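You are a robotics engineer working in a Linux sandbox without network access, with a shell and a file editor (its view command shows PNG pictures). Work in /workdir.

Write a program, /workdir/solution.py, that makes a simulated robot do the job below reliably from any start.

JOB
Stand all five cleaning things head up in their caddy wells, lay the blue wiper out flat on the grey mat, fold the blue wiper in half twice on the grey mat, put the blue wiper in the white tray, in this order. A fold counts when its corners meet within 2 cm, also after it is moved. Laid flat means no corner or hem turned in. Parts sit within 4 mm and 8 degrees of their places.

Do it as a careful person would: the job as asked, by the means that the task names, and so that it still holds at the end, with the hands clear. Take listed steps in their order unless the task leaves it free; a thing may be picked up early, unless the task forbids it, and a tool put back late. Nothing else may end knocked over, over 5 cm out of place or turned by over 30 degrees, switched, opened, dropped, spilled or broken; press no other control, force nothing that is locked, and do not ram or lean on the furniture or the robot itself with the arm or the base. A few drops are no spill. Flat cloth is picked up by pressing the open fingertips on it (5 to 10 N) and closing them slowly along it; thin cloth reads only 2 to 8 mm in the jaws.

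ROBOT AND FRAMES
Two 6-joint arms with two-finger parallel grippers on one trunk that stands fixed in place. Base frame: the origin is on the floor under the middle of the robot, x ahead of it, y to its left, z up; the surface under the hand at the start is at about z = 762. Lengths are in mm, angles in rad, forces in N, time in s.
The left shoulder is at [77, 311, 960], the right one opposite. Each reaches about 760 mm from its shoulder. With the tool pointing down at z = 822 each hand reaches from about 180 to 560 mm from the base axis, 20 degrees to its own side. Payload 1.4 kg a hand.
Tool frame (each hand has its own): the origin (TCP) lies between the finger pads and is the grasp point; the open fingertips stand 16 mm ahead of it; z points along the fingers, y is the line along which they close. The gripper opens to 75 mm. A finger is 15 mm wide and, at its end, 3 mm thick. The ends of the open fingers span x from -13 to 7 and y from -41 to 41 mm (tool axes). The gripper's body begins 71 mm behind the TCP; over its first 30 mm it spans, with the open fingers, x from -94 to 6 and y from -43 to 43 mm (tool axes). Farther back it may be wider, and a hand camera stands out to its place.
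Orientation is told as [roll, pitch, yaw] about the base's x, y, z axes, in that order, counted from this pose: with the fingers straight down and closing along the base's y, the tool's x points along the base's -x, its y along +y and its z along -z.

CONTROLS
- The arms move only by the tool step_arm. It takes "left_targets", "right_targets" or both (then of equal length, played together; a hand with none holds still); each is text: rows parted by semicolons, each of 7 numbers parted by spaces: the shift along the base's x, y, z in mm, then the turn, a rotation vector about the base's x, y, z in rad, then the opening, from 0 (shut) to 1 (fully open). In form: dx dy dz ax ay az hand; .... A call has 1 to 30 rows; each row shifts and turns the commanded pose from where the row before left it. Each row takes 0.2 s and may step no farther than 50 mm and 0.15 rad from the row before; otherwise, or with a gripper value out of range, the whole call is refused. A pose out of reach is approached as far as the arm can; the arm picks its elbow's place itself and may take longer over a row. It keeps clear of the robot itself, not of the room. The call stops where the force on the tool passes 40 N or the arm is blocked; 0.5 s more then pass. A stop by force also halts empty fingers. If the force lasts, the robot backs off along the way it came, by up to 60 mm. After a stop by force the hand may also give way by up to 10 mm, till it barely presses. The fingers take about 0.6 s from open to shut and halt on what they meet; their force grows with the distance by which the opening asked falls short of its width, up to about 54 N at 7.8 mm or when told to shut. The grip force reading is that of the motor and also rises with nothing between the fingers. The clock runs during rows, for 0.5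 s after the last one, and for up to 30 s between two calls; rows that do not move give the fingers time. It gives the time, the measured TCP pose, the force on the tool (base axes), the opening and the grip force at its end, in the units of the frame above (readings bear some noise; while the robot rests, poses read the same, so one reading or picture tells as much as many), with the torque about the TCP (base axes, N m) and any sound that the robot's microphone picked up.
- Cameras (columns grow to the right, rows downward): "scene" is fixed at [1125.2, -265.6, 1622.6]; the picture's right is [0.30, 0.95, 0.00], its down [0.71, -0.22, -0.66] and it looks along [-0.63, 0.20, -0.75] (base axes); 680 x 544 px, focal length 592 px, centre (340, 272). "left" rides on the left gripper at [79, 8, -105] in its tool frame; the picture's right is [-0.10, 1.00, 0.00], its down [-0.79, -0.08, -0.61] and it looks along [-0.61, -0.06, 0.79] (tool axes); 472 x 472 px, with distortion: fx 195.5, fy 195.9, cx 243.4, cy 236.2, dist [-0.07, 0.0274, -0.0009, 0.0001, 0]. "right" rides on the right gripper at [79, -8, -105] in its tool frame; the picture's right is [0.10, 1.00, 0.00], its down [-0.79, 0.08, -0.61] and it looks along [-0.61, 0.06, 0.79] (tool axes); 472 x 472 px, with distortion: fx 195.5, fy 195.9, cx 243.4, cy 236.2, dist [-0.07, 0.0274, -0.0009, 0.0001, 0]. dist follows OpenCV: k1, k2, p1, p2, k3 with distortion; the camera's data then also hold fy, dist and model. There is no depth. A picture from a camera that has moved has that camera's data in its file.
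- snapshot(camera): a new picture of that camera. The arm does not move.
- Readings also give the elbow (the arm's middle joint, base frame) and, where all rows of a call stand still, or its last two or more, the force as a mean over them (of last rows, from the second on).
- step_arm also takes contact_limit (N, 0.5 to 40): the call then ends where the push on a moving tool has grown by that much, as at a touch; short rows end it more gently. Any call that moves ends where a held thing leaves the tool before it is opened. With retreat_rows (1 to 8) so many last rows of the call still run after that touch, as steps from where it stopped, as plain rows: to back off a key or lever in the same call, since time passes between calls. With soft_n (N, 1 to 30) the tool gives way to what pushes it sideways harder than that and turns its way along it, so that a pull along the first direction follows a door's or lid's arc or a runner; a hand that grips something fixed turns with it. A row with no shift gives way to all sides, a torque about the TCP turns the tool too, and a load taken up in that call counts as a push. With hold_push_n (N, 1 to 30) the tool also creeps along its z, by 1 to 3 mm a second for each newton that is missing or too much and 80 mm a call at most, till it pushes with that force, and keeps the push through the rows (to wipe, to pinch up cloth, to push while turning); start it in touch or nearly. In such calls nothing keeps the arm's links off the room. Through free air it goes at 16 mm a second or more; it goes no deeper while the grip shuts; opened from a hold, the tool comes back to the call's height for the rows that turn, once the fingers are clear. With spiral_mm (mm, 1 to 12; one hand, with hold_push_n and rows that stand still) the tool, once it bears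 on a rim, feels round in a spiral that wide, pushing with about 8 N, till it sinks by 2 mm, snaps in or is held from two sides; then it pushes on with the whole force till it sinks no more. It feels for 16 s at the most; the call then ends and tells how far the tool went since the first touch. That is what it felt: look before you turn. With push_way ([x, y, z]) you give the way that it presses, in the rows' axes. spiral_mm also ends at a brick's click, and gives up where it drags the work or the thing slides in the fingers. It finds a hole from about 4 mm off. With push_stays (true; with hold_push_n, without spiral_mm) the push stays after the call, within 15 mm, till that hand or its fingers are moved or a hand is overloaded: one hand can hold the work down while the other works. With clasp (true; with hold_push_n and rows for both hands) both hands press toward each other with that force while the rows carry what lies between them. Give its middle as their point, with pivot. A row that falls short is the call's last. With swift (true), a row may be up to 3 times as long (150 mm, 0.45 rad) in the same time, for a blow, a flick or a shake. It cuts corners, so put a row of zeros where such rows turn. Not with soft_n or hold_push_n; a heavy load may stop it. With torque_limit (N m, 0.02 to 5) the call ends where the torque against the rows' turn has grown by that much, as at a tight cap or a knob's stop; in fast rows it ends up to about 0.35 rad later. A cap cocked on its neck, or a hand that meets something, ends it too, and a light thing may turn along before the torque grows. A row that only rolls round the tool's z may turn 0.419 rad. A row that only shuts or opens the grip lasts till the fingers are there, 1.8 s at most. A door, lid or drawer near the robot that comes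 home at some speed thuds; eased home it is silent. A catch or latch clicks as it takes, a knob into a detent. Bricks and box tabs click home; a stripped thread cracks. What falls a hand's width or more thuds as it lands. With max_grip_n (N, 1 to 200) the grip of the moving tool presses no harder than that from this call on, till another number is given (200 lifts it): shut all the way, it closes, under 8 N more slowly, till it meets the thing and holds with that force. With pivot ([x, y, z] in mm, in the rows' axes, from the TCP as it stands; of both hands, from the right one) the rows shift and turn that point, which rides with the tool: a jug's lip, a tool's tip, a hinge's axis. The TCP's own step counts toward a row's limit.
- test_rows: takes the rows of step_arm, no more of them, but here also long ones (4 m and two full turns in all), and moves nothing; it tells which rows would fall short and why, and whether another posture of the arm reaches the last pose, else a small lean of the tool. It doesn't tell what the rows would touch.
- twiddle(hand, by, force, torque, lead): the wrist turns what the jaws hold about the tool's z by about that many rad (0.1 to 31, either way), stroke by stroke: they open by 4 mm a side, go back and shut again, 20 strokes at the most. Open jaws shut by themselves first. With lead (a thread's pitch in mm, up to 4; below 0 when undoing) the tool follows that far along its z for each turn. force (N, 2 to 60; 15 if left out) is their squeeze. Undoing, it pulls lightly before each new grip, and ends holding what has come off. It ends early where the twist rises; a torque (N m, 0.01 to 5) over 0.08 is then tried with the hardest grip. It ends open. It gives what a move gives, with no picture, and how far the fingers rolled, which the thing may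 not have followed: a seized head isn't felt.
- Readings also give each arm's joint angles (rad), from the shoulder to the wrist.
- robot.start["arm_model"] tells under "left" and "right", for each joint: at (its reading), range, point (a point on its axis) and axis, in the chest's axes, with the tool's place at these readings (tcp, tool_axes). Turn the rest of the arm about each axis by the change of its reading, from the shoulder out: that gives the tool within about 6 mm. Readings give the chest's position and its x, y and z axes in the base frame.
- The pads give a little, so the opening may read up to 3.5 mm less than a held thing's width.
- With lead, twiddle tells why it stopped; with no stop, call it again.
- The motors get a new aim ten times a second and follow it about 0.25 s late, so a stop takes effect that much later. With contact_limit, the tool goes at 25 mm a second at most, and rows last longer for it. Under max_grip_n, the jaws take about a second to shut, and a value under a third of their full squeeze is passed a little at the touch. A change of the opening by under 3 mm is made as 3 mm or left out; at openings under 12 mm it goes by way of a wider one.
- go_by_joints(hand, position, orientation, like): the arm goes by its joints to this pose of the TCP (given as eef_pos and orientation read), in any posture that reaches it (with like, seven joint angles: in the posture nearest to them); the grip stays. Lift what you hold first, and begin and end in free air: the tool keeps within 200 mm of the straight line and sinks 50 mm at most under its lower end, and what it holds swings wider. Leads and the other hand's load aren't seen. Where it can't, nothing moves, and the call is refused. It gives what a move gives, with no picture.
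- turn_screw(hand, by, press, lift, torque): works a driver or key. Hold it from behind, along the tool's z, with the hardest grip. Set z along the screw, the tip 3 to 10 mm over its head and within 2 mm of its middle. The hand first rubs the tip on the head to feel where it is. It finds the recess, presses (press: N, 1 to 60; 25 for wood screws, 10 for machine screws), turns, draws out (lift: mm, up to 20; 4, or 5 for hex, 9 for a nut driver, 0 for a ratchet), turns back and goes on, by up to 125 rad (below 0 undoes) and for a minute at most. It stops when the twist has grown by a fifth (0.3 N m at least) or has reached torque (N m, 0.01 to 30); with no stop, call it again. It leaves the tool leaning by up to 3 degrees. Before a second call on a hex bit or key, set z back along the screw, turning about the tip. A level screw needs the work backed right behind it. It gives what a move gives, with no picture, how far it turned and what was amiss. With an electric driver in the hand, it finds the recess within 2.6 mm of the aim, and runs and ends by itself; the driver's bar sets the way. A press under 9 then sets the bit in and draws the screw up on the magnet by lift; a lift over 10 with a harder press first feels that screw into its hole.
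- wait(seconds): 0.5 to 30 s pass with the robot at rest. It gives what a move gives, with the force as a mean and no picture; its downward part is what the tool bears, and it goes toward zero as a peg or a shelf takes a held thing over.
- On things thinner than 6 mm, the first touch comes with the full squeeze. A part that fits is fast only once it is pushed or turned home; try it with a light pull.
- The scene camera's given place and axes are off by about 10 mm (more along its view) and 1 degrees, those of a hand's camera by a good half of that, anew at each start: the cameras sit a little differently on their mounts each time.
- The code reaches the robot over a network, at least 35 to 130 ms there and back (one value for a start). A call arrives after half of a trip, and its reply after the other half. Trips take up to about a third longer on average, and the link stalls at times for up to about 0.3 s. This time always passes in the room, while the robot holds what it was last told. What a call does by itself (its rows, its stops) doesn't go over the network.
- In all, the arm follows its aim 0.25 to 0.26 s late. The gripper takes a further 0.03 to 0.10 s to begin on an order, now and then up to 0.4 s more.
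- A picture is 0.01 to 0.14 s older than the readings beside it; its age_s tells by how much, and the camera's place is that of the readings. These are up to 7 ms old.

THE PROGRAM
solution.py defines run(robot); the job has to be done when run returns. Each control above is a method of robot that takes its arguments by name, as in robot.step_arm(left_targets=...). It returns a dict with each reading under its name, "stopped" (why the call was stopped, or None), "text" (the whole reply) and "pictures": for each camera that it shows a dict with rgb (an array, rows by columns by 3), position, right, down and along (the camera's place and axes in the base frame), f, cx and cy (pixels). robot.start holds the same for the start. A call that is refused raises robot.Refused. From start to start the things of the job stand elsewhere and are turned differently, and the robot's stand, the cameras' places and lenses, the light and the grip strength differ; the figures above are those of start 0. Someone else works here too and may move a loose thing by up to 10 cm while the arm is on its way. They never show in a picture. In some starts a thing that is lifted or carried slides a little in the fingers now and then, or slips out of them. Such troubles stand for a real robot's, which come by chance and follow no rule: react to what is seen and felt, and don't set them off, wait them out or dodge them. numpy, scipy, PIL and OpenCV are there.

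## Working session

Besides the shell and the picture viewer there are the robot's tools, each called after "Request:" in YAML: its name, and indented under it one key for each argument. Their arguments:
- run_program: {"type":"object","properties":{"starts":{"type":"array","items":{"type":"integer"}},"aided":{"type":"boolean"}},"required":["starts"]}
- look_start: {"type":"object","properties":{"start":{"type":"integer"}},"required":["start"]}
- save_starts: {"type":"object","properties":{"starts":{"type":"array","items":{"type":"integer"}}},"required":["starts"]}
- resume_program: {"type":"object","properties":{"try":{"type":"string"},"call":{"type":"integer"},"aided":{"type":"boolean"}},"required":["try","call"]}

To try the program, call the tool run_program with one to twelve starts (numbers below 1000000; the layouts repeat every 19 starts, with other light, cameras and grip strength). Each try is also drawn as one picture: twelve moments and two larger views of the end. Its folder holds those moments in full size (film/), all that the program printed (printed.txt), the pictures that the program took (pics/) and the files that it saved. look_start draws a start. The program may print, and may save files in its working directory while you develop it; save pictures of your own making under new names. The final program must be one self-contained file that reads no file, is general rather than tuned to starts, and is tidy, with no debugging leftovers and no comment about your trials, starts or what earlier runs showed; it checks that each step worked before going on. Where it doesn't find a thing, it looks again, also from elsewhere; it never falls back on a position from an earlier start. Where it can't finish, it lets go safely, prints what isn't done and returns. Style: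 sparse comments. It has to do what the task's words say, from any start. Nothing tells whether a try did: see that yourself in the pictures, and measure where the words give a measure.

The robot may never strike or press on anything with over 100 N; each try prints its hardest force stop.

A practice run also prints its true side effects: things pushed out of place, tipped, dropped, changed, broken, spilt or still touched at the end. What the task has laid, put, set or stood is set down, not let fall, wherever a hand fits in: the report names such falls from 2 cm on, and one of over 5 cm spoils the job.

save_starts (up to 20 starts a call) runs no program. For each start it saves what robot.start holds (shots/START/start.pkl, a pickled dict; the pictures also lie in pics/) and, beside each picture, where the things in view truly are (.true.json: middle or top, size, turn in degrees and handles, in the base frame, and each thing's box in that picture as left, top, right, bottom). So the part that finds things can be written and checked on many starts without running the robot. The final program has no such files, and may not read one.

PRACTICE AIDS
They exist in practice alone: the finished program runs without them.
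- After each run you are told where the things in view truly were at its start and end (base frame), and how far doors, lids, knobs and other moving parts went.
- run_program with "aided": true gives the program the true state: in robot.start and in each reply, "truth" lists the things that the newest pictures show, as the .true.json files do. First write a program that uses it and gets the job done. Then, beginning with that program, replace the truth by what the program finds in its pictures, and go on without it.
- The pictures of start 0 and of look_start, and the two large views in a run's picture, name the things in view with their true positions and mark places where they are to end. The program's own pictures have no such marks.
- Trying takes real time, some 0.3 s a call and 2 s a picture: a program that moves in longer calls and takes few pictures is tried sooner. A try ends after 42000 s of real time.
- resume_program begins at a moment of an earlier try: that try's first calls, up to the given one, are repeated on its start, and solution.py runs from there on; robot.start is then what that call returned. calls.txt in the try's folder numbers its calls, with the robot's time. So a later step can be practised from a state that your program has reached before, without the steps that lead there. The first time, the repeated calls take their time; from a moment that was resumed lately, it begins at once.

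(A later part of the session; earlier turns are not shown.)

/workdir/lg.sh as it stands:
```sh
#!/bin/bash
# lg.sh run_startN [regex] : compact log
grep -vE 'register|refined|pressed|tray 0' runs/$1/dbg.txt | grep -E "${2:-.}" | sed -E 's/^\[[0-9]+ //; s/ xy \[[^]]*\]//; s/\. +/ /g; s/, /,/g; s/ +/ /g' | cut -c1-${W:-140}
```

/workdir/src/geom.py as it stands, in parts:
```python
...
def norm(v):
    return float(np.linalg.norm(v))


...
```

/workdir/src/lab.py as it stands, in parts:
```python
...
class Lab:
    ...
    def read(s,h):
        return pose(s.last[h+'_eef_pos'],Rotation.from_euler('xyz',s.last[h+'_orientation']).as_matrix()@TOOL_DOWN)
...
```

View /workdir/v/b.png

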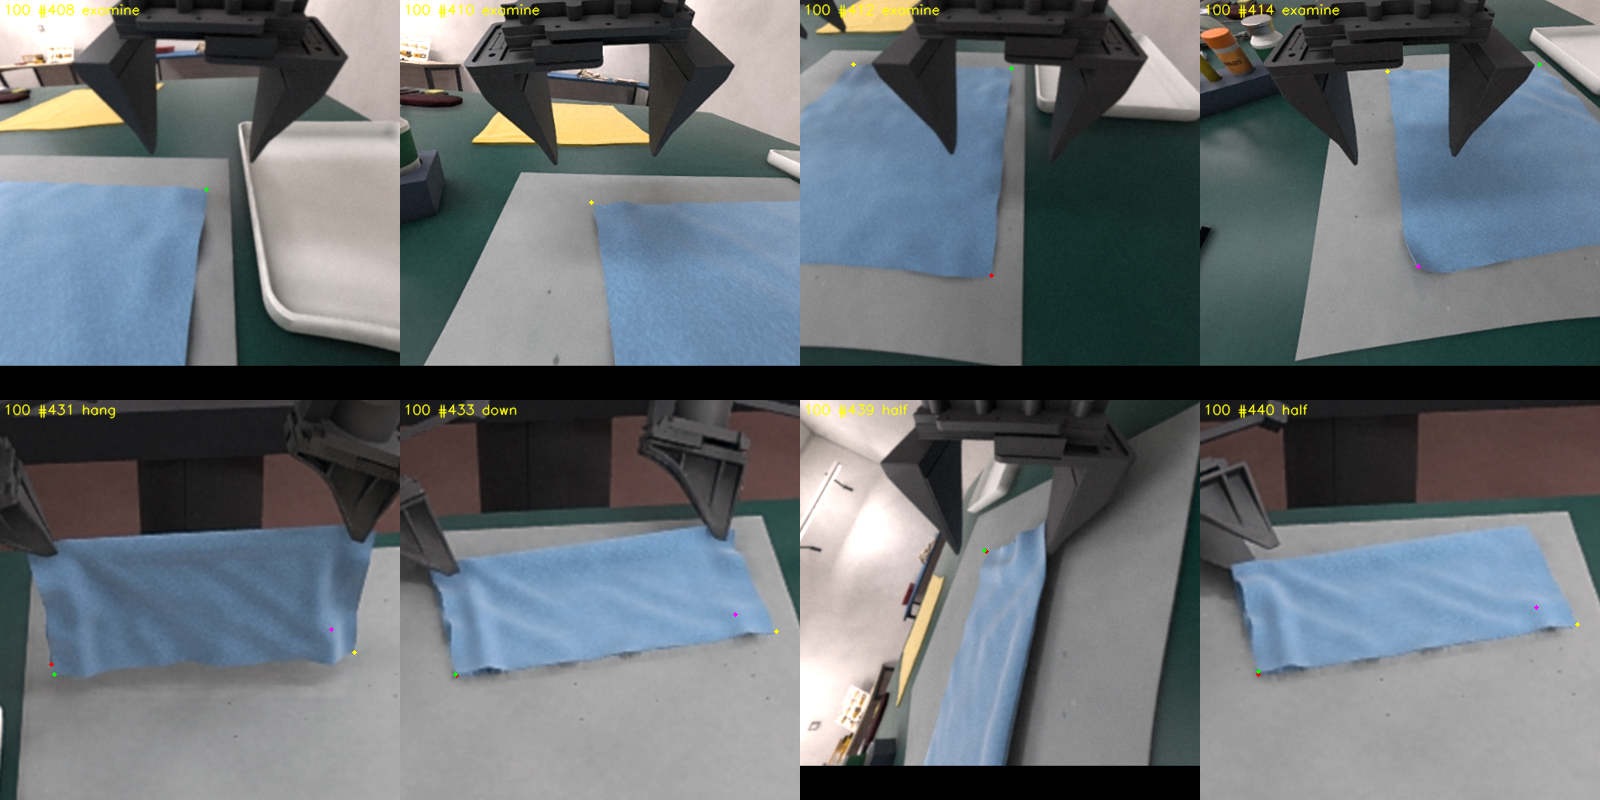

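View /workdir/v/a.png

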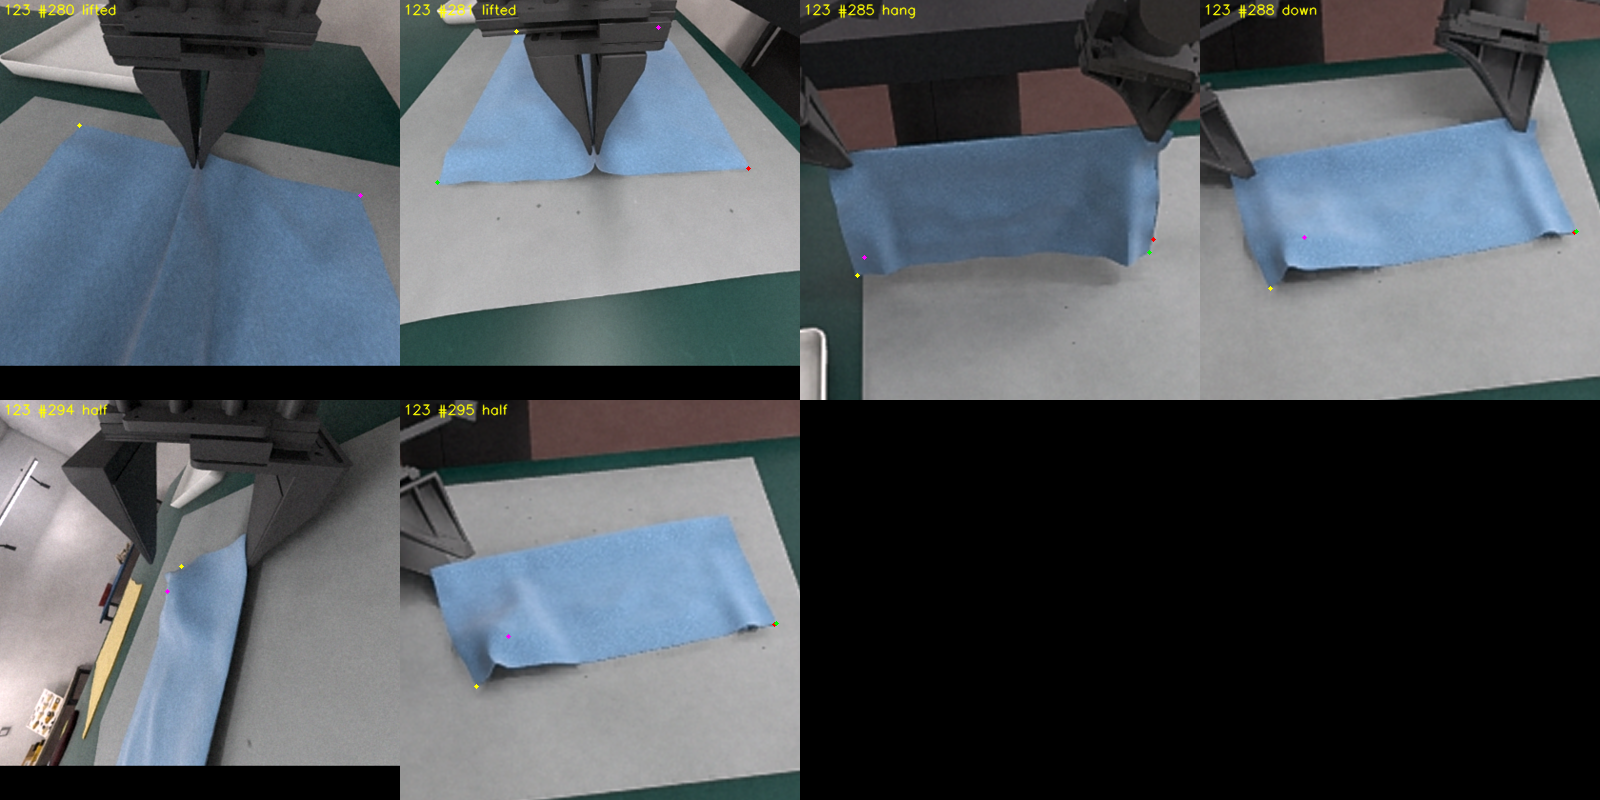

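```bash
cd /workdir && cat > t_11.py <<'EOF'
import re,glob,sys,numpy as np
rows=[]
for d in sorted(sum((glob.glob(f'runs/{n}_*') for n in sys.argv[1:]),[])):
    L=open(d+'/dbg.txt').read().splitlines(); k=0; ir=0
    for l in L:
        if 'NOTE flaws' in l: f=l; ironed=ir; ir=0
        if 'ironed' in l: ir+=1
        if 'PAIRS 1' in l and 'rel' in l:
            k+=1; A=[np.array(x.split(),float) for x in re.findall(r'\[([^\]#]*)\]',f)]
            c=np.array(eval(l.split('rel ')[1])); c=c[np.argsort(c[:,1])]
            for side,n,fa,p in (('R',0,1,c[0]-c[1]),('L',3,2,c[2]-c[3])):
                rows.append((A[-1][n],d[5:8]+'_'+d[14:],k,side,A[0][n],A[1][n],A[2][n],A[0][fa],A[1][fa],A[-1][fa],round(np.linalg.norm(p)),ironed))
rows.sort(reverse=True)
print(len(rows))
for r in rows:
    if r[0]>=9 or r[-2]>14 or r[5]>=6: print('%s c%d %s near true %.0f scene %.0f close %.0f ang %.1f | far %.0f %.0f true %.0f | pair %d ironed %d'%(r[1],r[2],r[3],r[0],*r[4:]))
EOF
python3 t_11.py 117 121 122; W=420 python3 cv.py 4 400 122_129:650-678/hang,down 122_115:590-626/hang,down 122_118:751-778/hang,down 122_127:765-792/hang,down
```

```text
136
122_100 c1 L near true 22 scene 2 close 12 ang 3.5 | far 1 1 true 8 | pair 43 ironed 1
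122_127 c2 R near true 20 scene 5 close 7 ang 3.7 | far 4 3 true 3 | pair 9 ironed 0
122_100 c2 L near true 20 scene 1 close 9 ang 3.4 | far 3 1 true 6 | pair 9 ironed 0
122_127 c2 L near true 16 scene 1 close 10 ang 3.7 | far 4 1 true 3 | pair 23 ironed 0
122_123 c2 R near true 16 scene 3 close 8 ang 3.3 | far 1 2 true 4 | pair 9 ironed 0
122_131 c3 L near true 15 scene 2 close 9 ang 3.8 | far 1 0 true 5 | pair 25 ironed 0
117_78 c1 R near true 15 scene 7 close 8 ang 3.5 | far 3 5 true 3 | pair 7 ironed 1
122_115 c1 R near true 14 scene 5 close 7 ang 3.9 | far 2 3 true 5 | pair 9 ironed 0
121_105 c1 R near true 14 scene 2 close 0 ang 2.6 | far 1 0 true 6 | pair 6 ironed 0
121_101 c3 R near true 13 scene 8 close 7 ang 3.9 | far 1 2 true 8 | pair 9 ironed 1
121_101 c2 R near true 13 scene 11 close 9 ang 3.8 | far 1 0 true 3 | pair 8 ironed 1
122_131 c2 L near true 12 scene 1 close 6 ang 3.5 | far 2 1 true 3 | pair 23 ironed 0
117_82 c2 R near true 12 scene 7 close 8 ang 4.0 | far 1 1 true 4 | pair 6 ironed 0
121_97 c3 L near true 11 scene 7 close 1 ang 3.1 | far 3 2 true 3 | pair 10 ironed 0
121_103 c2 L near true 10 scene 3 close 5 ang 3.5 | far 4 3 true 5 | pair 7 ironed 0
122_129 c1 R near true 9 scene 6 close 6 ang 3.7 | far 2 2 true 5 | pair 9 ironed 0
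122_125 c2 L near true 9 scene 6 close 6 ang 3.5 | far 7 7 true 4 | pair 6 ironed 0
122_114 c2 L near true 9 scene 5 close 5 ang 3.7 | far 4 4 true 5 | pair 8 ironed 0
117_91 c1 R near true 9 scene 6 close 7 ang 3.6 | far 2 3 true 5 | pair 10 ironed 0
121_107 c1 L near true 8 scene 7 close 6 ang 3.6 | far 3 2 true 5 | pair 7 ironed 0
117_89 c1 R near true 8 scene 9 close 9 ang 4.1 | far 2 3 true 3 | pair 17 ironed 0
122_131 c1 R near true 7 scene 8 close 7 ang 3.6 | far 1 1 true 3 | pair 6 ironed 0
122_123 c1 R near true 7 scene 7 close 6 ang 3.5 | far 3 3 true 9 | pair 53 ironed 0
121_111 c1 L near true 7 scene 1 close 1 ang 3.2 | far 3 4 true 4 | pair 36 ironed 0
121_107 c1 R near true 7 scene 7 close 7 ang 3.6 | far 2 2 true 4 | pair 8 ironed 0
117_86 c3 R near true 7 scene 8 close 8 ang 3.6 | far 2 1 true 13 | pair 5 ironed 0
122_116 c2 R near true 6 scene 9 close 7 ang 3.6 | far 3 1 true 7 | pair 9 ironed 0
122_114 c3 L near true 6 scene 6 close 7 ang 3.6 | far 6 2 true 8 | pair 7 ironed 0
121_107 c2 R near true 6 scene 7 close 6 ang 3.6 | far 1 0 true 4 | pair 7 ironed 0
121_101 c1 R near true 6 scene 9 close 6 ang 4.2 | far 3 1 true 4 | pair 24 ironed 0
122_129 c3 R near true 5 scene 7 close 6 ang 3.7 | far 3 2 true 5 | pair 16 ironed 0
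122_115 c2 L near true 5 scene 2 close 1 ang 3.4 | far 7 4 true 6 | pair 39 ironed 0
122_111 c2 R near true 5 scene 8 close 6 ang 3.6 | far 5 5 true 6 | pair 8 ironed 0
121_103 c1 R near true 5 scene 5 close 3 ang 3.3 | far 9 5 true 13 | pair 16 ironed 0
117_82 c1 R near true 5 scene 7 close 6 ang 4.0 | far 5 3 true 6 | pair 9 ironed 0
122_127 c3 R near true 4 scene 7 close 5 ang 3.2 | far 7 8 true 12 | pair 18 ironed 0
122_115 c2 R near true 4 scene 7 close 5 ang 3.7 | far 2 2 true 4 | pair 17 ironed 0
121_97 c2 R near true 4 scene 5 close 6 ang 3.3 | far 2 1 true 2 | pair 2 ironed 0
121_97 c1 L near true 4 scene 6 close 6 ang 3.5 | far 2 2 true 3 | pair 4 ironed 0
117_84 c2 L near true 4 scene 6 close 1 ang 3.4 | far 2 3 true 2 | pair 19 ironed 0
122_129 c3 L near true 3 scene 3 close 1 ang 3.6 | far 6 5 true 5 | pair 38 ironed 0
121_111 c1 R near true 3 scene 4 close 4 ang 3.3 | far 4 4 true 6 | pair 26 ironed 0
122_118 c2 R near true 2 scene 1 close 1 ang 3.4 | far 1 0 true 5 | pair 24 ironed 0
122_118 c2 L near true 2 scene 3 close 2 ang 3.9 | far 7 4 true 10 | pair 81 ironed 0
121_103 c2 R near true 2 scene 3 close 2 ang 3.3 | far 7 5 true 12 | pair 16 ironed 0
117_81 c1 L near true 2 scene 2 close 3 ang 3.7 | far 2 1 true 9 | pair 41 ironed 1
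```

View /workdir/v/a.png

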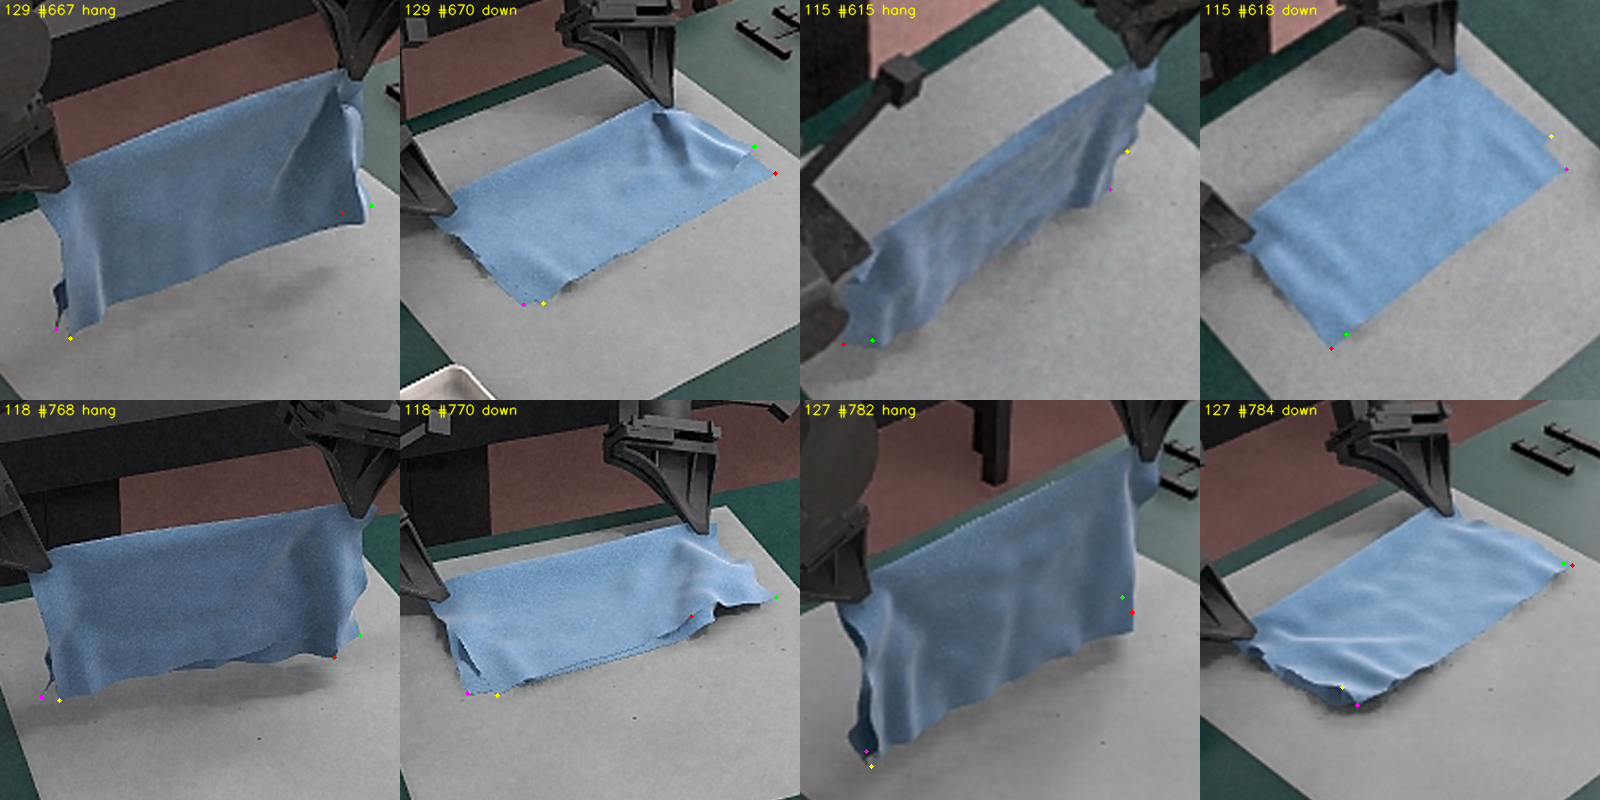

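```bash
cd /workdir; W=170 ./lg.sh 122_start129 'NOTE|PAIRS|SURVEY' | tail -24; echo; W=170 ./lg.sh 122_start114 'NOTE|PAIRS|TROUBLE|stopped' | awk -F'[#\\]]' '($2>=495 && $2<=560) || ($2>=680 && $2<=730)' | grep -v "tip\|section\|caught"
```

```text
#677] NOTE misfit 11 12 [22 5 12 15.] True [ 406 -108 791.] 0.09
#683] NOTE under [-3.8 -5.3 -2.3] [-0.8 -2.9 2.5]
#687] SURVEY open 0.5 area 0.43 misfit [137 31 6 25 13 15.] quad [197 187 320 157.] D [ 38 276 288 292 303 15.] z [2 3 2 2.] top 781.0
#687] NOTE pushed True -0.2
#690] NOTE clamp 1.9
#690] NOTE course 1.15 back 50 x -60 25
#692] SURVEY open 0.49 area 0.45 misfit [137 12 3 16 13 15.] quad [223 157 304 159.] D [ 33 283 292 295 304 12.] z [ 2 5 11 15.] top 805.0
#696] PAIRS drawn [33 13.] rel [[0,0,2],[-32,7,5],[30,-281,11],[25,-292,15]]
#696] NOTE trailing [-2 4 0.] [2 8 9 3.]
#700] NOTE arc [-60 -27.2 22.3]
#704] SURVEY open 0.26 area 0.27 misfit [153 6 8 3 14 3.] quad [153 156 141 158.] D [32 9 1 41 32 9.] z [2 5 2 3.] top 781.0
#707] PAIRS 2 [32 9 1 41 32 9.] rel [[0,0,2],[-29,13,5],[7,-6,2],[0,0,3]]
#707] NOTE misfit 3 5 [ 2 1 14 5.] True
#710] NOTE quad [[-147,-143],[1,-143],[-2,5],[-147,7]]
#716] NOTE under [ 3.1 -4.1 -1 ] [-1.4 -2.7 2.3]
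#720] NOTE clamp 2.7
#725] SURVEY open 0.23 area 0.18 misfit [226 25 1 8 11 6.] quad [ 68 163 133 157.] D [32 16 14 40 33 7.] z [-0 -0 14 13.] top 825.0
#725] NOTE over rim [ 1 47 37.] [-78.9 9.9] [ 92.9 137.6] -6 -18 0.85 0.95
#731] SURVEY open 0.27 area 0.27 misfit [148 8 5 2 15 1.] quad [148 146 150 162.] D [31 11 3 41 33 8.] z [4 7 4 5.] top 783.0
#734] PAIRS 2 [31 11 3 41 33 8.] rel [[0,0,4],[-27,15,7],[7,-8,4],[1,-3,5]]
#734] NOTE misfit 6 4 [ 2 2 16 1.] False
#737] NOTE in tray [-70.8 -65 ] [83.6 91 ]
#737] NOTE DONE
#737] NOTE END 0

#507] PAIRS 1 [6 8.] rel [[0,0,2],[-24,287,4],[-32,287,3],[-6,-2,2]]
#507] NOTE misfit 5 29 [19 4 2 6.] True [407 -98 795.] 0.09
#514] NOTE under [-0.2 -1.1 -3.5] [-1.3 -0.1 0.3]
#518] NOTE pushed True 12.1
#521] NOTE clamp 2.2
#521] NOTE course 1.15 back 0 x -71 21
#526] PAIRS drawn [7 8.] rel [[0,0,2],[-76,242,4],[-83,239,3],[-6,-4,2]]
#526] NOTE trailing [ 1 -7 0.] [4 5 2 4.]
#530] NOTE arc [-72.2 -24 22.6]
#537] PAIRS 2 [61 63 6 7 59 60.] rel [[0,0,2],[-54,30,5],[-58,25,3],[-5,-4,3]]
#537] NOTE misfit 44 24 [ 1 2 34 6.] True
#540] NOTE quad [[-144,-130],[3,-152],[49,-10],[-141,3]]
#540] TROUBLE SETBACK the second fold came out askew r reach 0.23 0/2 j2 beam 176 room 140 alcohol dispenser apart 267
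#685] PAIRS 1 [7 7.] rel [[0,0,2],[2,0,9],[31,-285,3],[24,-286,2]]
#685] NOTE misfit 9 30 [20 1 6 6.] True [406 -97 796.] 0.09
#690] NOTE under [-4 -0.6 -1.7] [-0.1 0.3 1.4]
#694] NOTE pushed True 12.9
#697] NOTE clamp 1.9
#697] NOTE course 1.15 back 0 x -73 22
#702] PAIRS drawn [6 8.] rel [[0,0,2],[2,0,8],[84,-242,3],[78,-247,2]]
#702] NOTE trailing [ 2 -5 0.] [5 1 4 3.]
#707] NOTE arc [-72.2 -24.4 25.5]
#714] PAIRS 2 [7 9.] rel [[0,0,2],[1,1,9],[71,-90,2],[67,-82,3]]
#714] NOTE misfit 32 20 [ 2 23 1 4.] True
#717] NOTE quad [[-144,-132],[32,-168],[-5,-3],[-144,-1]]
#717] TROUBLE SETBACK the second fold came out askew r reach 0.21 1/2 j2 beam 156 room 140 alcohol dispenser apart 244
```

```bash
cd /workdir && python3 t_1.py 122 2>&1 | cut -c1-170; python3 t_2.py 122 2>&1 | cut -c1-170; grep -h "NOTE pushed" runs/122_*/dbg.txt | awk '{printf "%s ", $6}'
```

```text
100 440 pinch  -5   3 hang  -1   5 down   2  33 T(  1, -0) B( 33, 26) len 264 291
100 666 pinch  -8   6 hang  -3   5 down  -2   4 T( -1, -3) B(  4, -5) len 293 290
111 322 pinch   9   5 hang   7   1 down   7   2 T(  6, -1) B(  1,  5) len 287 293
111 489 pinch  12   5 hang   4   5 down   7   4 T(  7,  3) B(  4,  4) len 288 288
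114 343 pinch  -2   2 hang   8  -2 down   8   1 T(  7,  5) B(  1, -4) len 292 282
114 507 pinch   1   4 hang   7   2 down   7   7 T(  6,  1) B(  8,  0) len 290 288
114 685 pinch  -0  -0 hang   6   0 down   7   2 T(  7,  1) B(  2, -0) len 287 286
115 437 pinch   6  -4 hang   7  -2 down   6   0 T(  6,  7) B(  0,  4) len 293 290
115 625 pinch  -1  38 hang   1  31 down   0  34 T( -1,-17) B( 35,-17) len 290 290
116 344 pinch   1  -1 hang   4  -4 down   7  -4 T(  7,  0) B( -4,  6) len 278 284
116 589 pinch   1   9 hang   7   2 down   7   4 T(  7, -4) B(  5, -7) len 290 287
118 355 pinch   3  -1 hang   7  -0 down   6   1 T(  5,  3) B(  0,  1) len 291 288
118 777 pinch   5 -14 hang   9 -37 down  14  14 T( 13, 20) B( 10, 80) len 224 284
123 295 pinch  11  -2 hang   7  -2 down  33  -1 T( 36,-35) B( -1,  2) len 240 276
123 437 pinch   2  -5 hang   6  -1 down   7  -1 T(  9, -1) B( -1,  1) len 290 292
125 428 pinch  -0  -5 hang   5  -1 down   5  -2 T(  5, -2) B(  0, -0) len 290 292
125 603 pinch   5   1 hang   3   2 down   4   4 T(  2,  2) B(  4, -4) len 291 285
127 380 pinch   3  -5 hang   7  -2 down   6   2 T(  6,  5) B(  3,  5) len 291 291
127 625 pinch   8  -0 hang   7   9 down  -0  19 T( -1, -1) B( 17, 15) len 273 289
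127 791 pinch  -8  -5 hang  -3   7 down  14   8 T( 11,  4) B(  5,  4) len 284 283
129 337 pinch  14   1 hang   8  -1 down   9  -0 T(  9, -1) B( -1, -3) len 291 289
129 501 pinch   6   0 hang   4  -4 down   6  -1 T(  6,  1) B( -1, -3) len 292 287
129 677 pinch   7  -3 hang   6 -31 down  10 -38 T( 10, 12) B(-35, 15) len 288 291
131 290 pinch   6  -2 hang   7  -2 down   7   2 T(  6,  0) B(  2, -0) len 290 290
131 560 pinch  -5   3 hang   1   7 down   3  18 T(  1,  3) B( 16, 16) len 276 289
131 730 pinch   2  14 hang   3   7 down   5  19 T(  3,  9) B( 18, 17) len 277 285
[  2.49   0.22   6.    -0.     6.8    2.24   6.12   1.26   2.25   1.58 289.72 288.54] [ 5.62  8.96  3.27 11.87  6.36 13.06  6.78  9.42 12.54 17.26 16.29  3.77]
100 463 f1 (  1, -0) (-33,-26) len 277 moved ( -0,  3) clamp (-55, 27) tip (-49,-19) z18 held (  7,-25) z39 end ( 11, 15) ( -0,  9) max 42
100 691 f1 ( -1, -3) (  4, -5) len 291 moved (  1,-11) clamp (-57, 23) tip (-55,-26) z23 held (  5,-29) z49 end (  6,  2) ( -1,  5) max 8
111 343 f1 (  6, -1) (  1,  5) len 290 moved ( -4,  2) clamp (-58, 20) tip (-62,-23) z20 held ( -7,-46) z37 end (  3, -1) (  1,  5) max 7
111 510 f1 (  7,  3) (  4,  4) len 288 moved ( -3,  0) clamp (-59, 19) tip (-65,-22) z20 held ( -6,-27) z37 end ( -1,  0) (  2,  4) max 8
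114 367 f1 (  7,  5) ( -1,  4) len 287 moved ( -5,  0) clamp (-56, 27) tip (-61,-28) z22 held (  4,-39) z48 end (  9,  8) (  3, -2) max 12
114 530 f1 ( -6, -1) (  8,  0) len 289 moved ( 44, 43) clamp (-101,-15) tip (-67,-29) z23 held ( 49,-34) z2 end ( 50,-34) ( -5, -3) max 63
114 707 f1 (  7,  1) (  2, -0) len 287 moved ( 39, 40) clamp (-100, -9) tip (-65,-31) z26 held ( 57,-97) z2 end ( 60,-93) (  3, -8) max 115
115 460 f1 (  6,  7) (  0,  4) len 292 moved ( -5, -0) clamp (-55, 23) tip (-64,-27) z22 held ( -2,-28) z40 end ( -5,  1) (  4,  3) max 14
116 365 f1 (  7,  0) ( -4,  6) len 281 moved ( -4, -0) clamp (-53, 22) tip (-56,-24) z22 held (  1,-39) z39 end (  5, -0) (  4,  5) max 10
116 611 f1 (  7, -4) (  5, -7) len 288 moved ( -0,  3) clamp (-54, 22) tip (-58,-24) z23 held ( -2,-30) z40 end (  2,  4) (  4,  6) max 9
118 378 f1 (  5,  3) (  0,  1) len 289 moved ( -8,-66) clamp (-51, 24) tip (-64,-28) z22 held (-10,-43) z44 end ( -4, 10) (  2,  2) max 12
123 318 f1 (-36, 35) ( -1,  2) len 257 moved ( 20,-137) clamp (-69,  0) tip (-74,-26) z21 held ( -8,-29) z20 end (-12, -2) (-12,-54) max 56
123 462 f1 (  9, -1) ( -1,  1) len 291 moved (  6,-118) clamp (-54, 16) tip (-54,-23) z19 held (-19,-47) z34 end ( -2,  2) (  6,  6) max 23
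125 450 f1 (  5, -2) (  0, -0) len 291 moved ( -3,-13) clamp (-52, 22) tip (-59,-23) z23 held ( -4,-33) z46 end ( -2, 14) (  0,  5) max 16
125 626 f1 ( -2, -2) (  4, -4) len 288 moved (-11, -8) clamp (-52, 25) tip (-61,-26) z21 held ( -0,-38) z41 end (  4,  3) (  2, -2) max 8
127 403 f1 ( -6, -5) (  3,  5) len 291 moved ( -5, -5) clamp (-58, 22) tip (-60,-27) z24 held ( -5,-29) z45 end ( -4,  3) ( -0, -1) max 7
127 648 f1 ( -1, -1) ( 17, 15) len 280 moved (-10, -3) clamp (-52, 27) tip (-57,-18) z19 held ( -2,-28) z42 end (  1, 21) (  2,  8) max 34
127 816 f1 (-11, -4) (  5,  4) len 283 moved ( -1,-11) clamp (-53, 21) tip (-61,-31) z14 held ( -5,-28) z33 end ( -7, 13) ( -1,  4) max 21
129 359 f1 (  9, -1) ( -1, -3) len 290 moved ( -5,-43) clamp (-55, 20) tip (-64,-27) z18 held ( -3,-39) z38 end ( -0,  5) (  4,  3) max 7
129 523 f1 (  6,  1) ( -1, -3) len 289 moved ( -7,-53) clamp (-54, 22) tip (-58,-22) z23 held (  3,-34) z42 end (  7,  1) (  3,  3) max 10
129 700 f1 ( 10, 12) (-35, 15) len 289 moved ( -9,-43) clamp (-54, 17) tip (-48,-28) z22 held ( 13,-35) z35 end ( 16,-12) (  6, -7) max 41
131 311 f1 (  6,  0) (  2, -0) len 290 moved ( -5, -0) clamp (-54, 26) tip (-60,-27) z25 held (  1,-32) z45 end (  1, -1) (  2,  4) max 5
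131 582 f1 (  1,  3) ( 16, 16) len 282 moved ( -6, -1) clamp (-51, 29) tip (-61,-33) z18 held ( -4,-47) z41 end (  6,  5) (  2,  7) max 24
131 753 f1 (  3,  9) ( 18, 17) len 281 moved ( -2, -0) clamp (-59, 25) tip (-56,-21) z21 held (  9,-14) z38 end ( 15,  4) ( -2,  2) max 28
2.2 2.8 0.6 -0.7 0.8 12.1 12.9 1.0 0.0 -1.3 1.3 0.2 -0.0 17.7 2.2 0.8 0.3 0.8 2.4 4.0 -0.1 0.1 -0.2 -0.1 1.9 2.8 
```

```bash
cd /workdir && W=420 python3 cv.py 5 320 122_114:342-356/half,under,end,shut 122_114:506-521/half,under,end,shut 122_114:684-697/half,under,end,shut; grep -E "^#(50[7-9]|51[0-9]) " runs/122_start114/trace.txt | cut -c1-200; grep -E "#(50[7-9]|51[0-9]|68[5-9]|69[0-4])\]" runs/122_start114/dbg.txt | cut -c1-200
```

```text
#508 882.1 l n18 d [ 187.5 -454.6 -163.9] lag [-3.9  0.4  5.4] q [0.14, -0.99, 0.76, 0.57, -0.27, 0.42] F [ 3.5 -3.4 -0.4]  
#509 883.3 l n3 d [  0.   -0.5 -53. ] lag [-2.9  1.   3. ] q [0.04, -1.46, 2.22, -0.7, -0.16, 0.44] F [ 0.2 -0.1  0.3]  
#510 884.1 l n1 d [-3.  1. -0.] lag [-1.4 -0.8  5.1] q [0.08, -1.24, 1.28, -0.43, -0.17, 0.42] F [ 1.7 -1.2 -0.7]  
#511 884.8 l n1 d [ 1.6 -1.9  0. ] lag [-2.9  0.2 -0.2] q [0.11, -0.39, 0.83, -0.1, -0.15, 0.51] F [-0.6  0.8  0.1]  
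#512 886.2 l n4 d [ -3.5   3.3 -22.9] lag [ -7.    4.2 -10.8] q [0.11, 0.25, 2.07, -0.66, -0.09, 0.39] F [0.8 1.  2.6]  
#513 892.8 r n30 d [-11.7  -0.7 -19.7] lag [-1.5 -1.  -1.8] q [-0.35, 0.67, 0.01, -0.31, -0.76, -0.32] F [-0.6  0.4  0.6]  
#514 896.7 r n17 d [69.9 13.9 -1. ] lag [-1.5 -0.1 -1.9] q [-0.05, 0.29, 0.44, -0.87, -0.16, 0.28] F [-1.3 -0.1  0.3]  
#516 898.0 l n3 d [ 0.   0.5 60. ] lag [-3.3  0.7  0.2] q [0.12, -0.31, 0.61, 0.28, -0.1, 0.4] F [ 2.1 -1.6  0.7]  
#517 902.2 l n18 d [-182.7  452.3  179.8] lag [-4.1  2.7  0.2] q [-1.04, -0.43, 0.31, 0.13, -0.05, -0.63] F [ 1.8 -0.4  1.8]  
#519 904.4 r n7 d [ -1.8 -12.1  -9.8] lag [-1.4 -1.3 -2.3] q [-0.18, 0.21, 0.29, -0.16, 0.09, -0.07] F [-1.9  0.7  1.6]  
[878 #507] SURVEY open 0.5 area 0.49 misfit [151.  29.  19.   4.   2.   6.] quad [294. 143. 289. 148.] D [288. 288.   6.   8. 290. 290.] z [2. 4. 3. 2.] top 787.0
[878 #507] PAIRS 1 [6. 8.] xy [6. 8.] rel [[0, 0, 2], [-24, 287, 4], [-32, 287, 3], [-6, -2, 2]]
[878 #507] NOTE misfit 5 29 [19.  4.  2.  6.] True [407. -98. 795.] 0.09
[897 #514] NOTE under [-0.2 -1.1 -3.5] [-1.3 -0.1  0.3]
[902 #518] SURVEY open 0.44 area 0.46 misfit [157.  26.  15.   8.   1.   9.] quad [267. 137. 268. 150.] D [251. 252.   6.   6. 254. 254.] z [2. 4. 3. 2.] top 809.0
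[902 #518] NOTE pushed True 12.1
[1192 #685] SURVEY open 0.5 area 0.49 misfit [150.  30.  20.   1.   6.   6.] quad [299. 149. 285. 144.] D [  7. 286. 287. 286. 287.   7.] z [2. 9. 3. 2.] top 788.0
[1192 #685] PAIRS 1 [7. 7.] xy [2. 7.] rel [[0, 0, 2], [2, 0, 9], [31, -285, 3], [24, -286, 2]]
[1192 #685] NOTE misfit 9 30 [20.  1.  6.  6.] True [406. -97. 796.] 0.09
[1210 #690] NOTE under [-4.  -0.6 -1.7] [-0.1  0.3  1.4]
[1215 #694] SURVEY open 0.44 area 0.45 misfit [149.  20.  19.  14.   5.   9.] quad [257. 145. 275. 149.] D [  6. 252. 256. 252. 255.   9.] z [2. 8. 3. 2.] top 808.0
[1215 #694] NOTE pushed True 12.9
```

View /workdir/v/a.png

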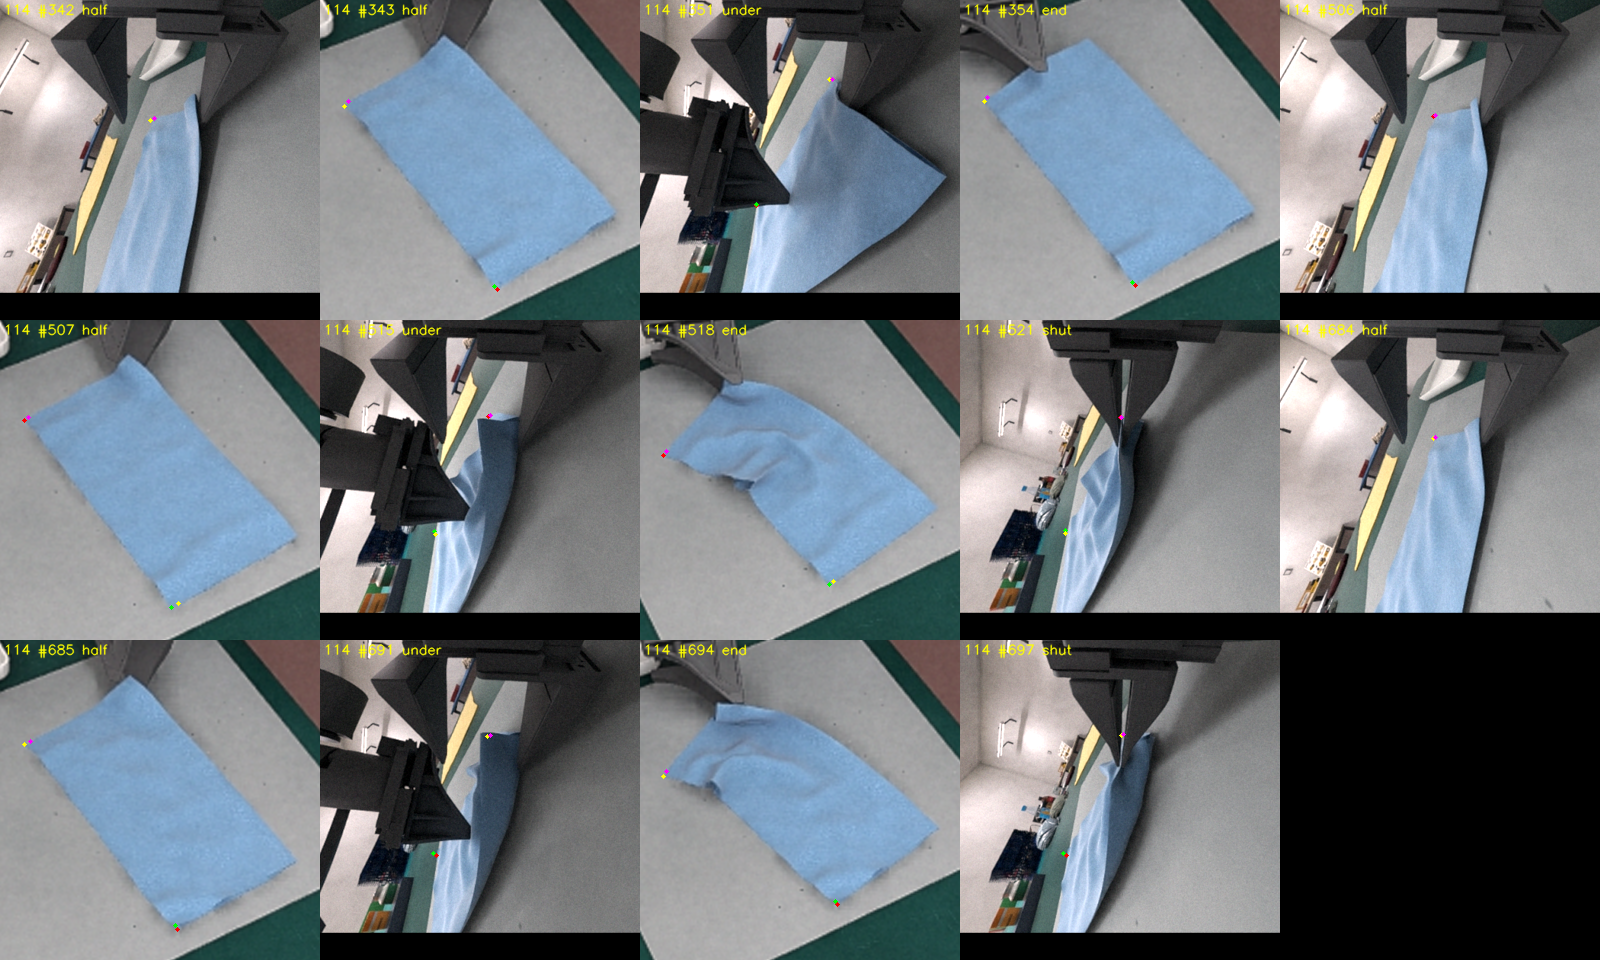

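```bash
cd /workdir; cat t_8.py | head -30; python3 t_8.py 122 | cut -c1-170
```

```text
# packet verification data
import sys,re,glob
for d in sorted(sum([glob.glob('runs/%s_*'%r) for r in sys.argv[1:]],[])):
    out=''
    for l in open(d+'/dbg.txt'):
        l=re.sub(r'\. *',' ',l.strip()); l=re.sub(r' +',' ',l).replace(', ',',').replace('[ ','[').replace(' ]',']')
        if m:=re.search(r'#(\d+)\] NOTE trailing \[(\S+ \S+)',l): out+='\n%3s %s tr(%s)'%(d[14:],m[1],m[2])
        elif m:=re.search(r'PAIRS 2 \[(.*?)\]',l): out+=' | TRUE %d'%max(map(int,m[1].split()))
        elif (m:=re.search(r'NOTE misfit (.*\])',l)) and 'TRUE' in out[-9:]: out+=' '+m[1]
        elif m:=re.search(r'NOTE quad (.*)',l): out+=' '+m[1].replace('],[',' ')[1:-1]
    print(out,end='')

100 459 tr(1 -4) | TRUE 42 3 3 [3 2 7 5] [-147,-141 -3,-139 -1,9 -148,9] | TRUE 10 7 5 [4 1 7 5]
100 686 tr(2 3) | TRUE 8 3 2 [3 1 6 9] [-148,-140 -4,-146 3,2 -146,10] | TRUE 7 6 3 [5 3 7 10]
111 339 tr(-0 -3) | TRUE 7 4 2 [1 2 6 5] [-148,-144 -5,-150 3,-1 -146,3] | TRUE 6 7 3 [2 2 7 6]
111 506 tr(2 -2) | TRUE 8 4 3 [3 3 2 4] [-147,-144 2,-147 -2,-1 -145,2] | TRUE 6 4 5 [2 3 5 5]
114 362 tr(2 -3) | TRUE 12 7 3 [2 0 3 11] [-140,-130 7,-134 8,7 -140,19] | TRUE 11 12 3 [3 3 7 14]
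114 526 tr(1 -7) | TRUE 63 44 24 [1 2 34 6] [-144,-130 3,-152 49,-10 -141,3]
114 702 tr(2 -5) | TRUE 9 32 20 [2 23 1 4] [-144,-132 32,-168 -5,-3 -144,-1]
115 456 tr(2 -0) | TRUE 14 8 3 [3 3 1 4] [-144,-145 7,-147 0,1 -140,-1] | TRUE 13 11 5 [2 4 1 5]
115 644 tr(16 -6)
116 361 tr(2 -11) | TRUE 10 4 2 [4 4 5 8] [-149,-145 -2,-151 3,-4 -147,4] | TRUE 8 5 3 [1 3 4 6]
116 607 tr(1 -8) | TRUE 9 2 2 [6 2 3 7] [-147,-144 1,-147 2,1 -146,6] | TRUE 10 2 3 [2 3 3 4]
118 374 tr(1 -3) | TRUE 12 6 2 [3 1 2 3] [-148,-141 4,-142 -5,3 -146,8] | TRUE 8 45 5 [4 6 3 4] | TRUE 8 44 5 [4 6 5 4]
118 797 tr(-5 0)
123 314 tr(2 -4) | TRUE 56 9 3 [3 4 5 4] [-150,-131 -2,-137 -5,19 -146,21]
123 457 tr(1 -3) | TRUE 23 4 3 [3 1 2 11] [-147,-142 3,-143 2,2 -147,6] | TRUE 19 3 3 [0 2 1 6]
125 446 tr(1 -3) | TRUE 16 3 2 [3 1 1 3] [-146,-141 3,-141 -1,2 -144,6] | TRUE 5 6 3 [4 1 2 4]
125 623 tr(2 -3) | TRUE 8 6 2 [2 3 6 7] [-148,-142 4,-147 -3,1 -146,4] | TRUE 8 5 3 [2 5 3 5]
127 400 tr(-1 -1) | TRUE 7 7 4 [3 1 4 1] [-148,-147 5,-144 -8,3 -148,-4] | TRUE 6 9 5 [2 4 2 3]
127 645 tr(-0 -0) | TRUE 34 7 3 [1 1 2 10] [-146,-135 3,-133 -1,14 -141,12]
127 811 tr(3 -0) | TRUE 21 6 3 [1 1 2 2] [-145,-134 3,-137 0,13 -141,14]
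129 356 tr(2 -6) | TRUE 7 3 3 [3 1 1 7] [-148,-146 -1,-148 -2,-3 -146,2] | TRUE 6 6 2 [3 1 2 5]
129 519 tr(2 -3) | TRUE 10 7 3 [3 3 2 10] [-148,-143 6,-148 3,-4 -147,5] | TRUE 7 5 4 [3 4 1 8]
129 696 tr(-2 4) | TRUE 41 3 5 [2 1 14 5] [-147,-143 1,-143 -2,5 -147,7] | TRUE 41 6 4 [2 2 16 1]
131 307 tr(2 -2) | TRUE 5 2 3 [2 3 2 6] [-147,-143 2,-148 -1,-2 -145,5] | TRUE 5 5 2 [2 2 2 4]
131 577 tr(3 -3) | TRUE 24 4 1 [3 3 0 11] [-151,-126 -7,-140 4,7 -141,24] | TRUE 11 44 3 [4 9 1 7] | TRUE 11 43 3 [4 9 2 6]
131 748 tr(2 0) | TRUE 28 7 2 [2 3 2 11] [-148,-142 -1,-146 3,-3 -147,12] | TRUE 13 7 2 [3 2 2 9]
```

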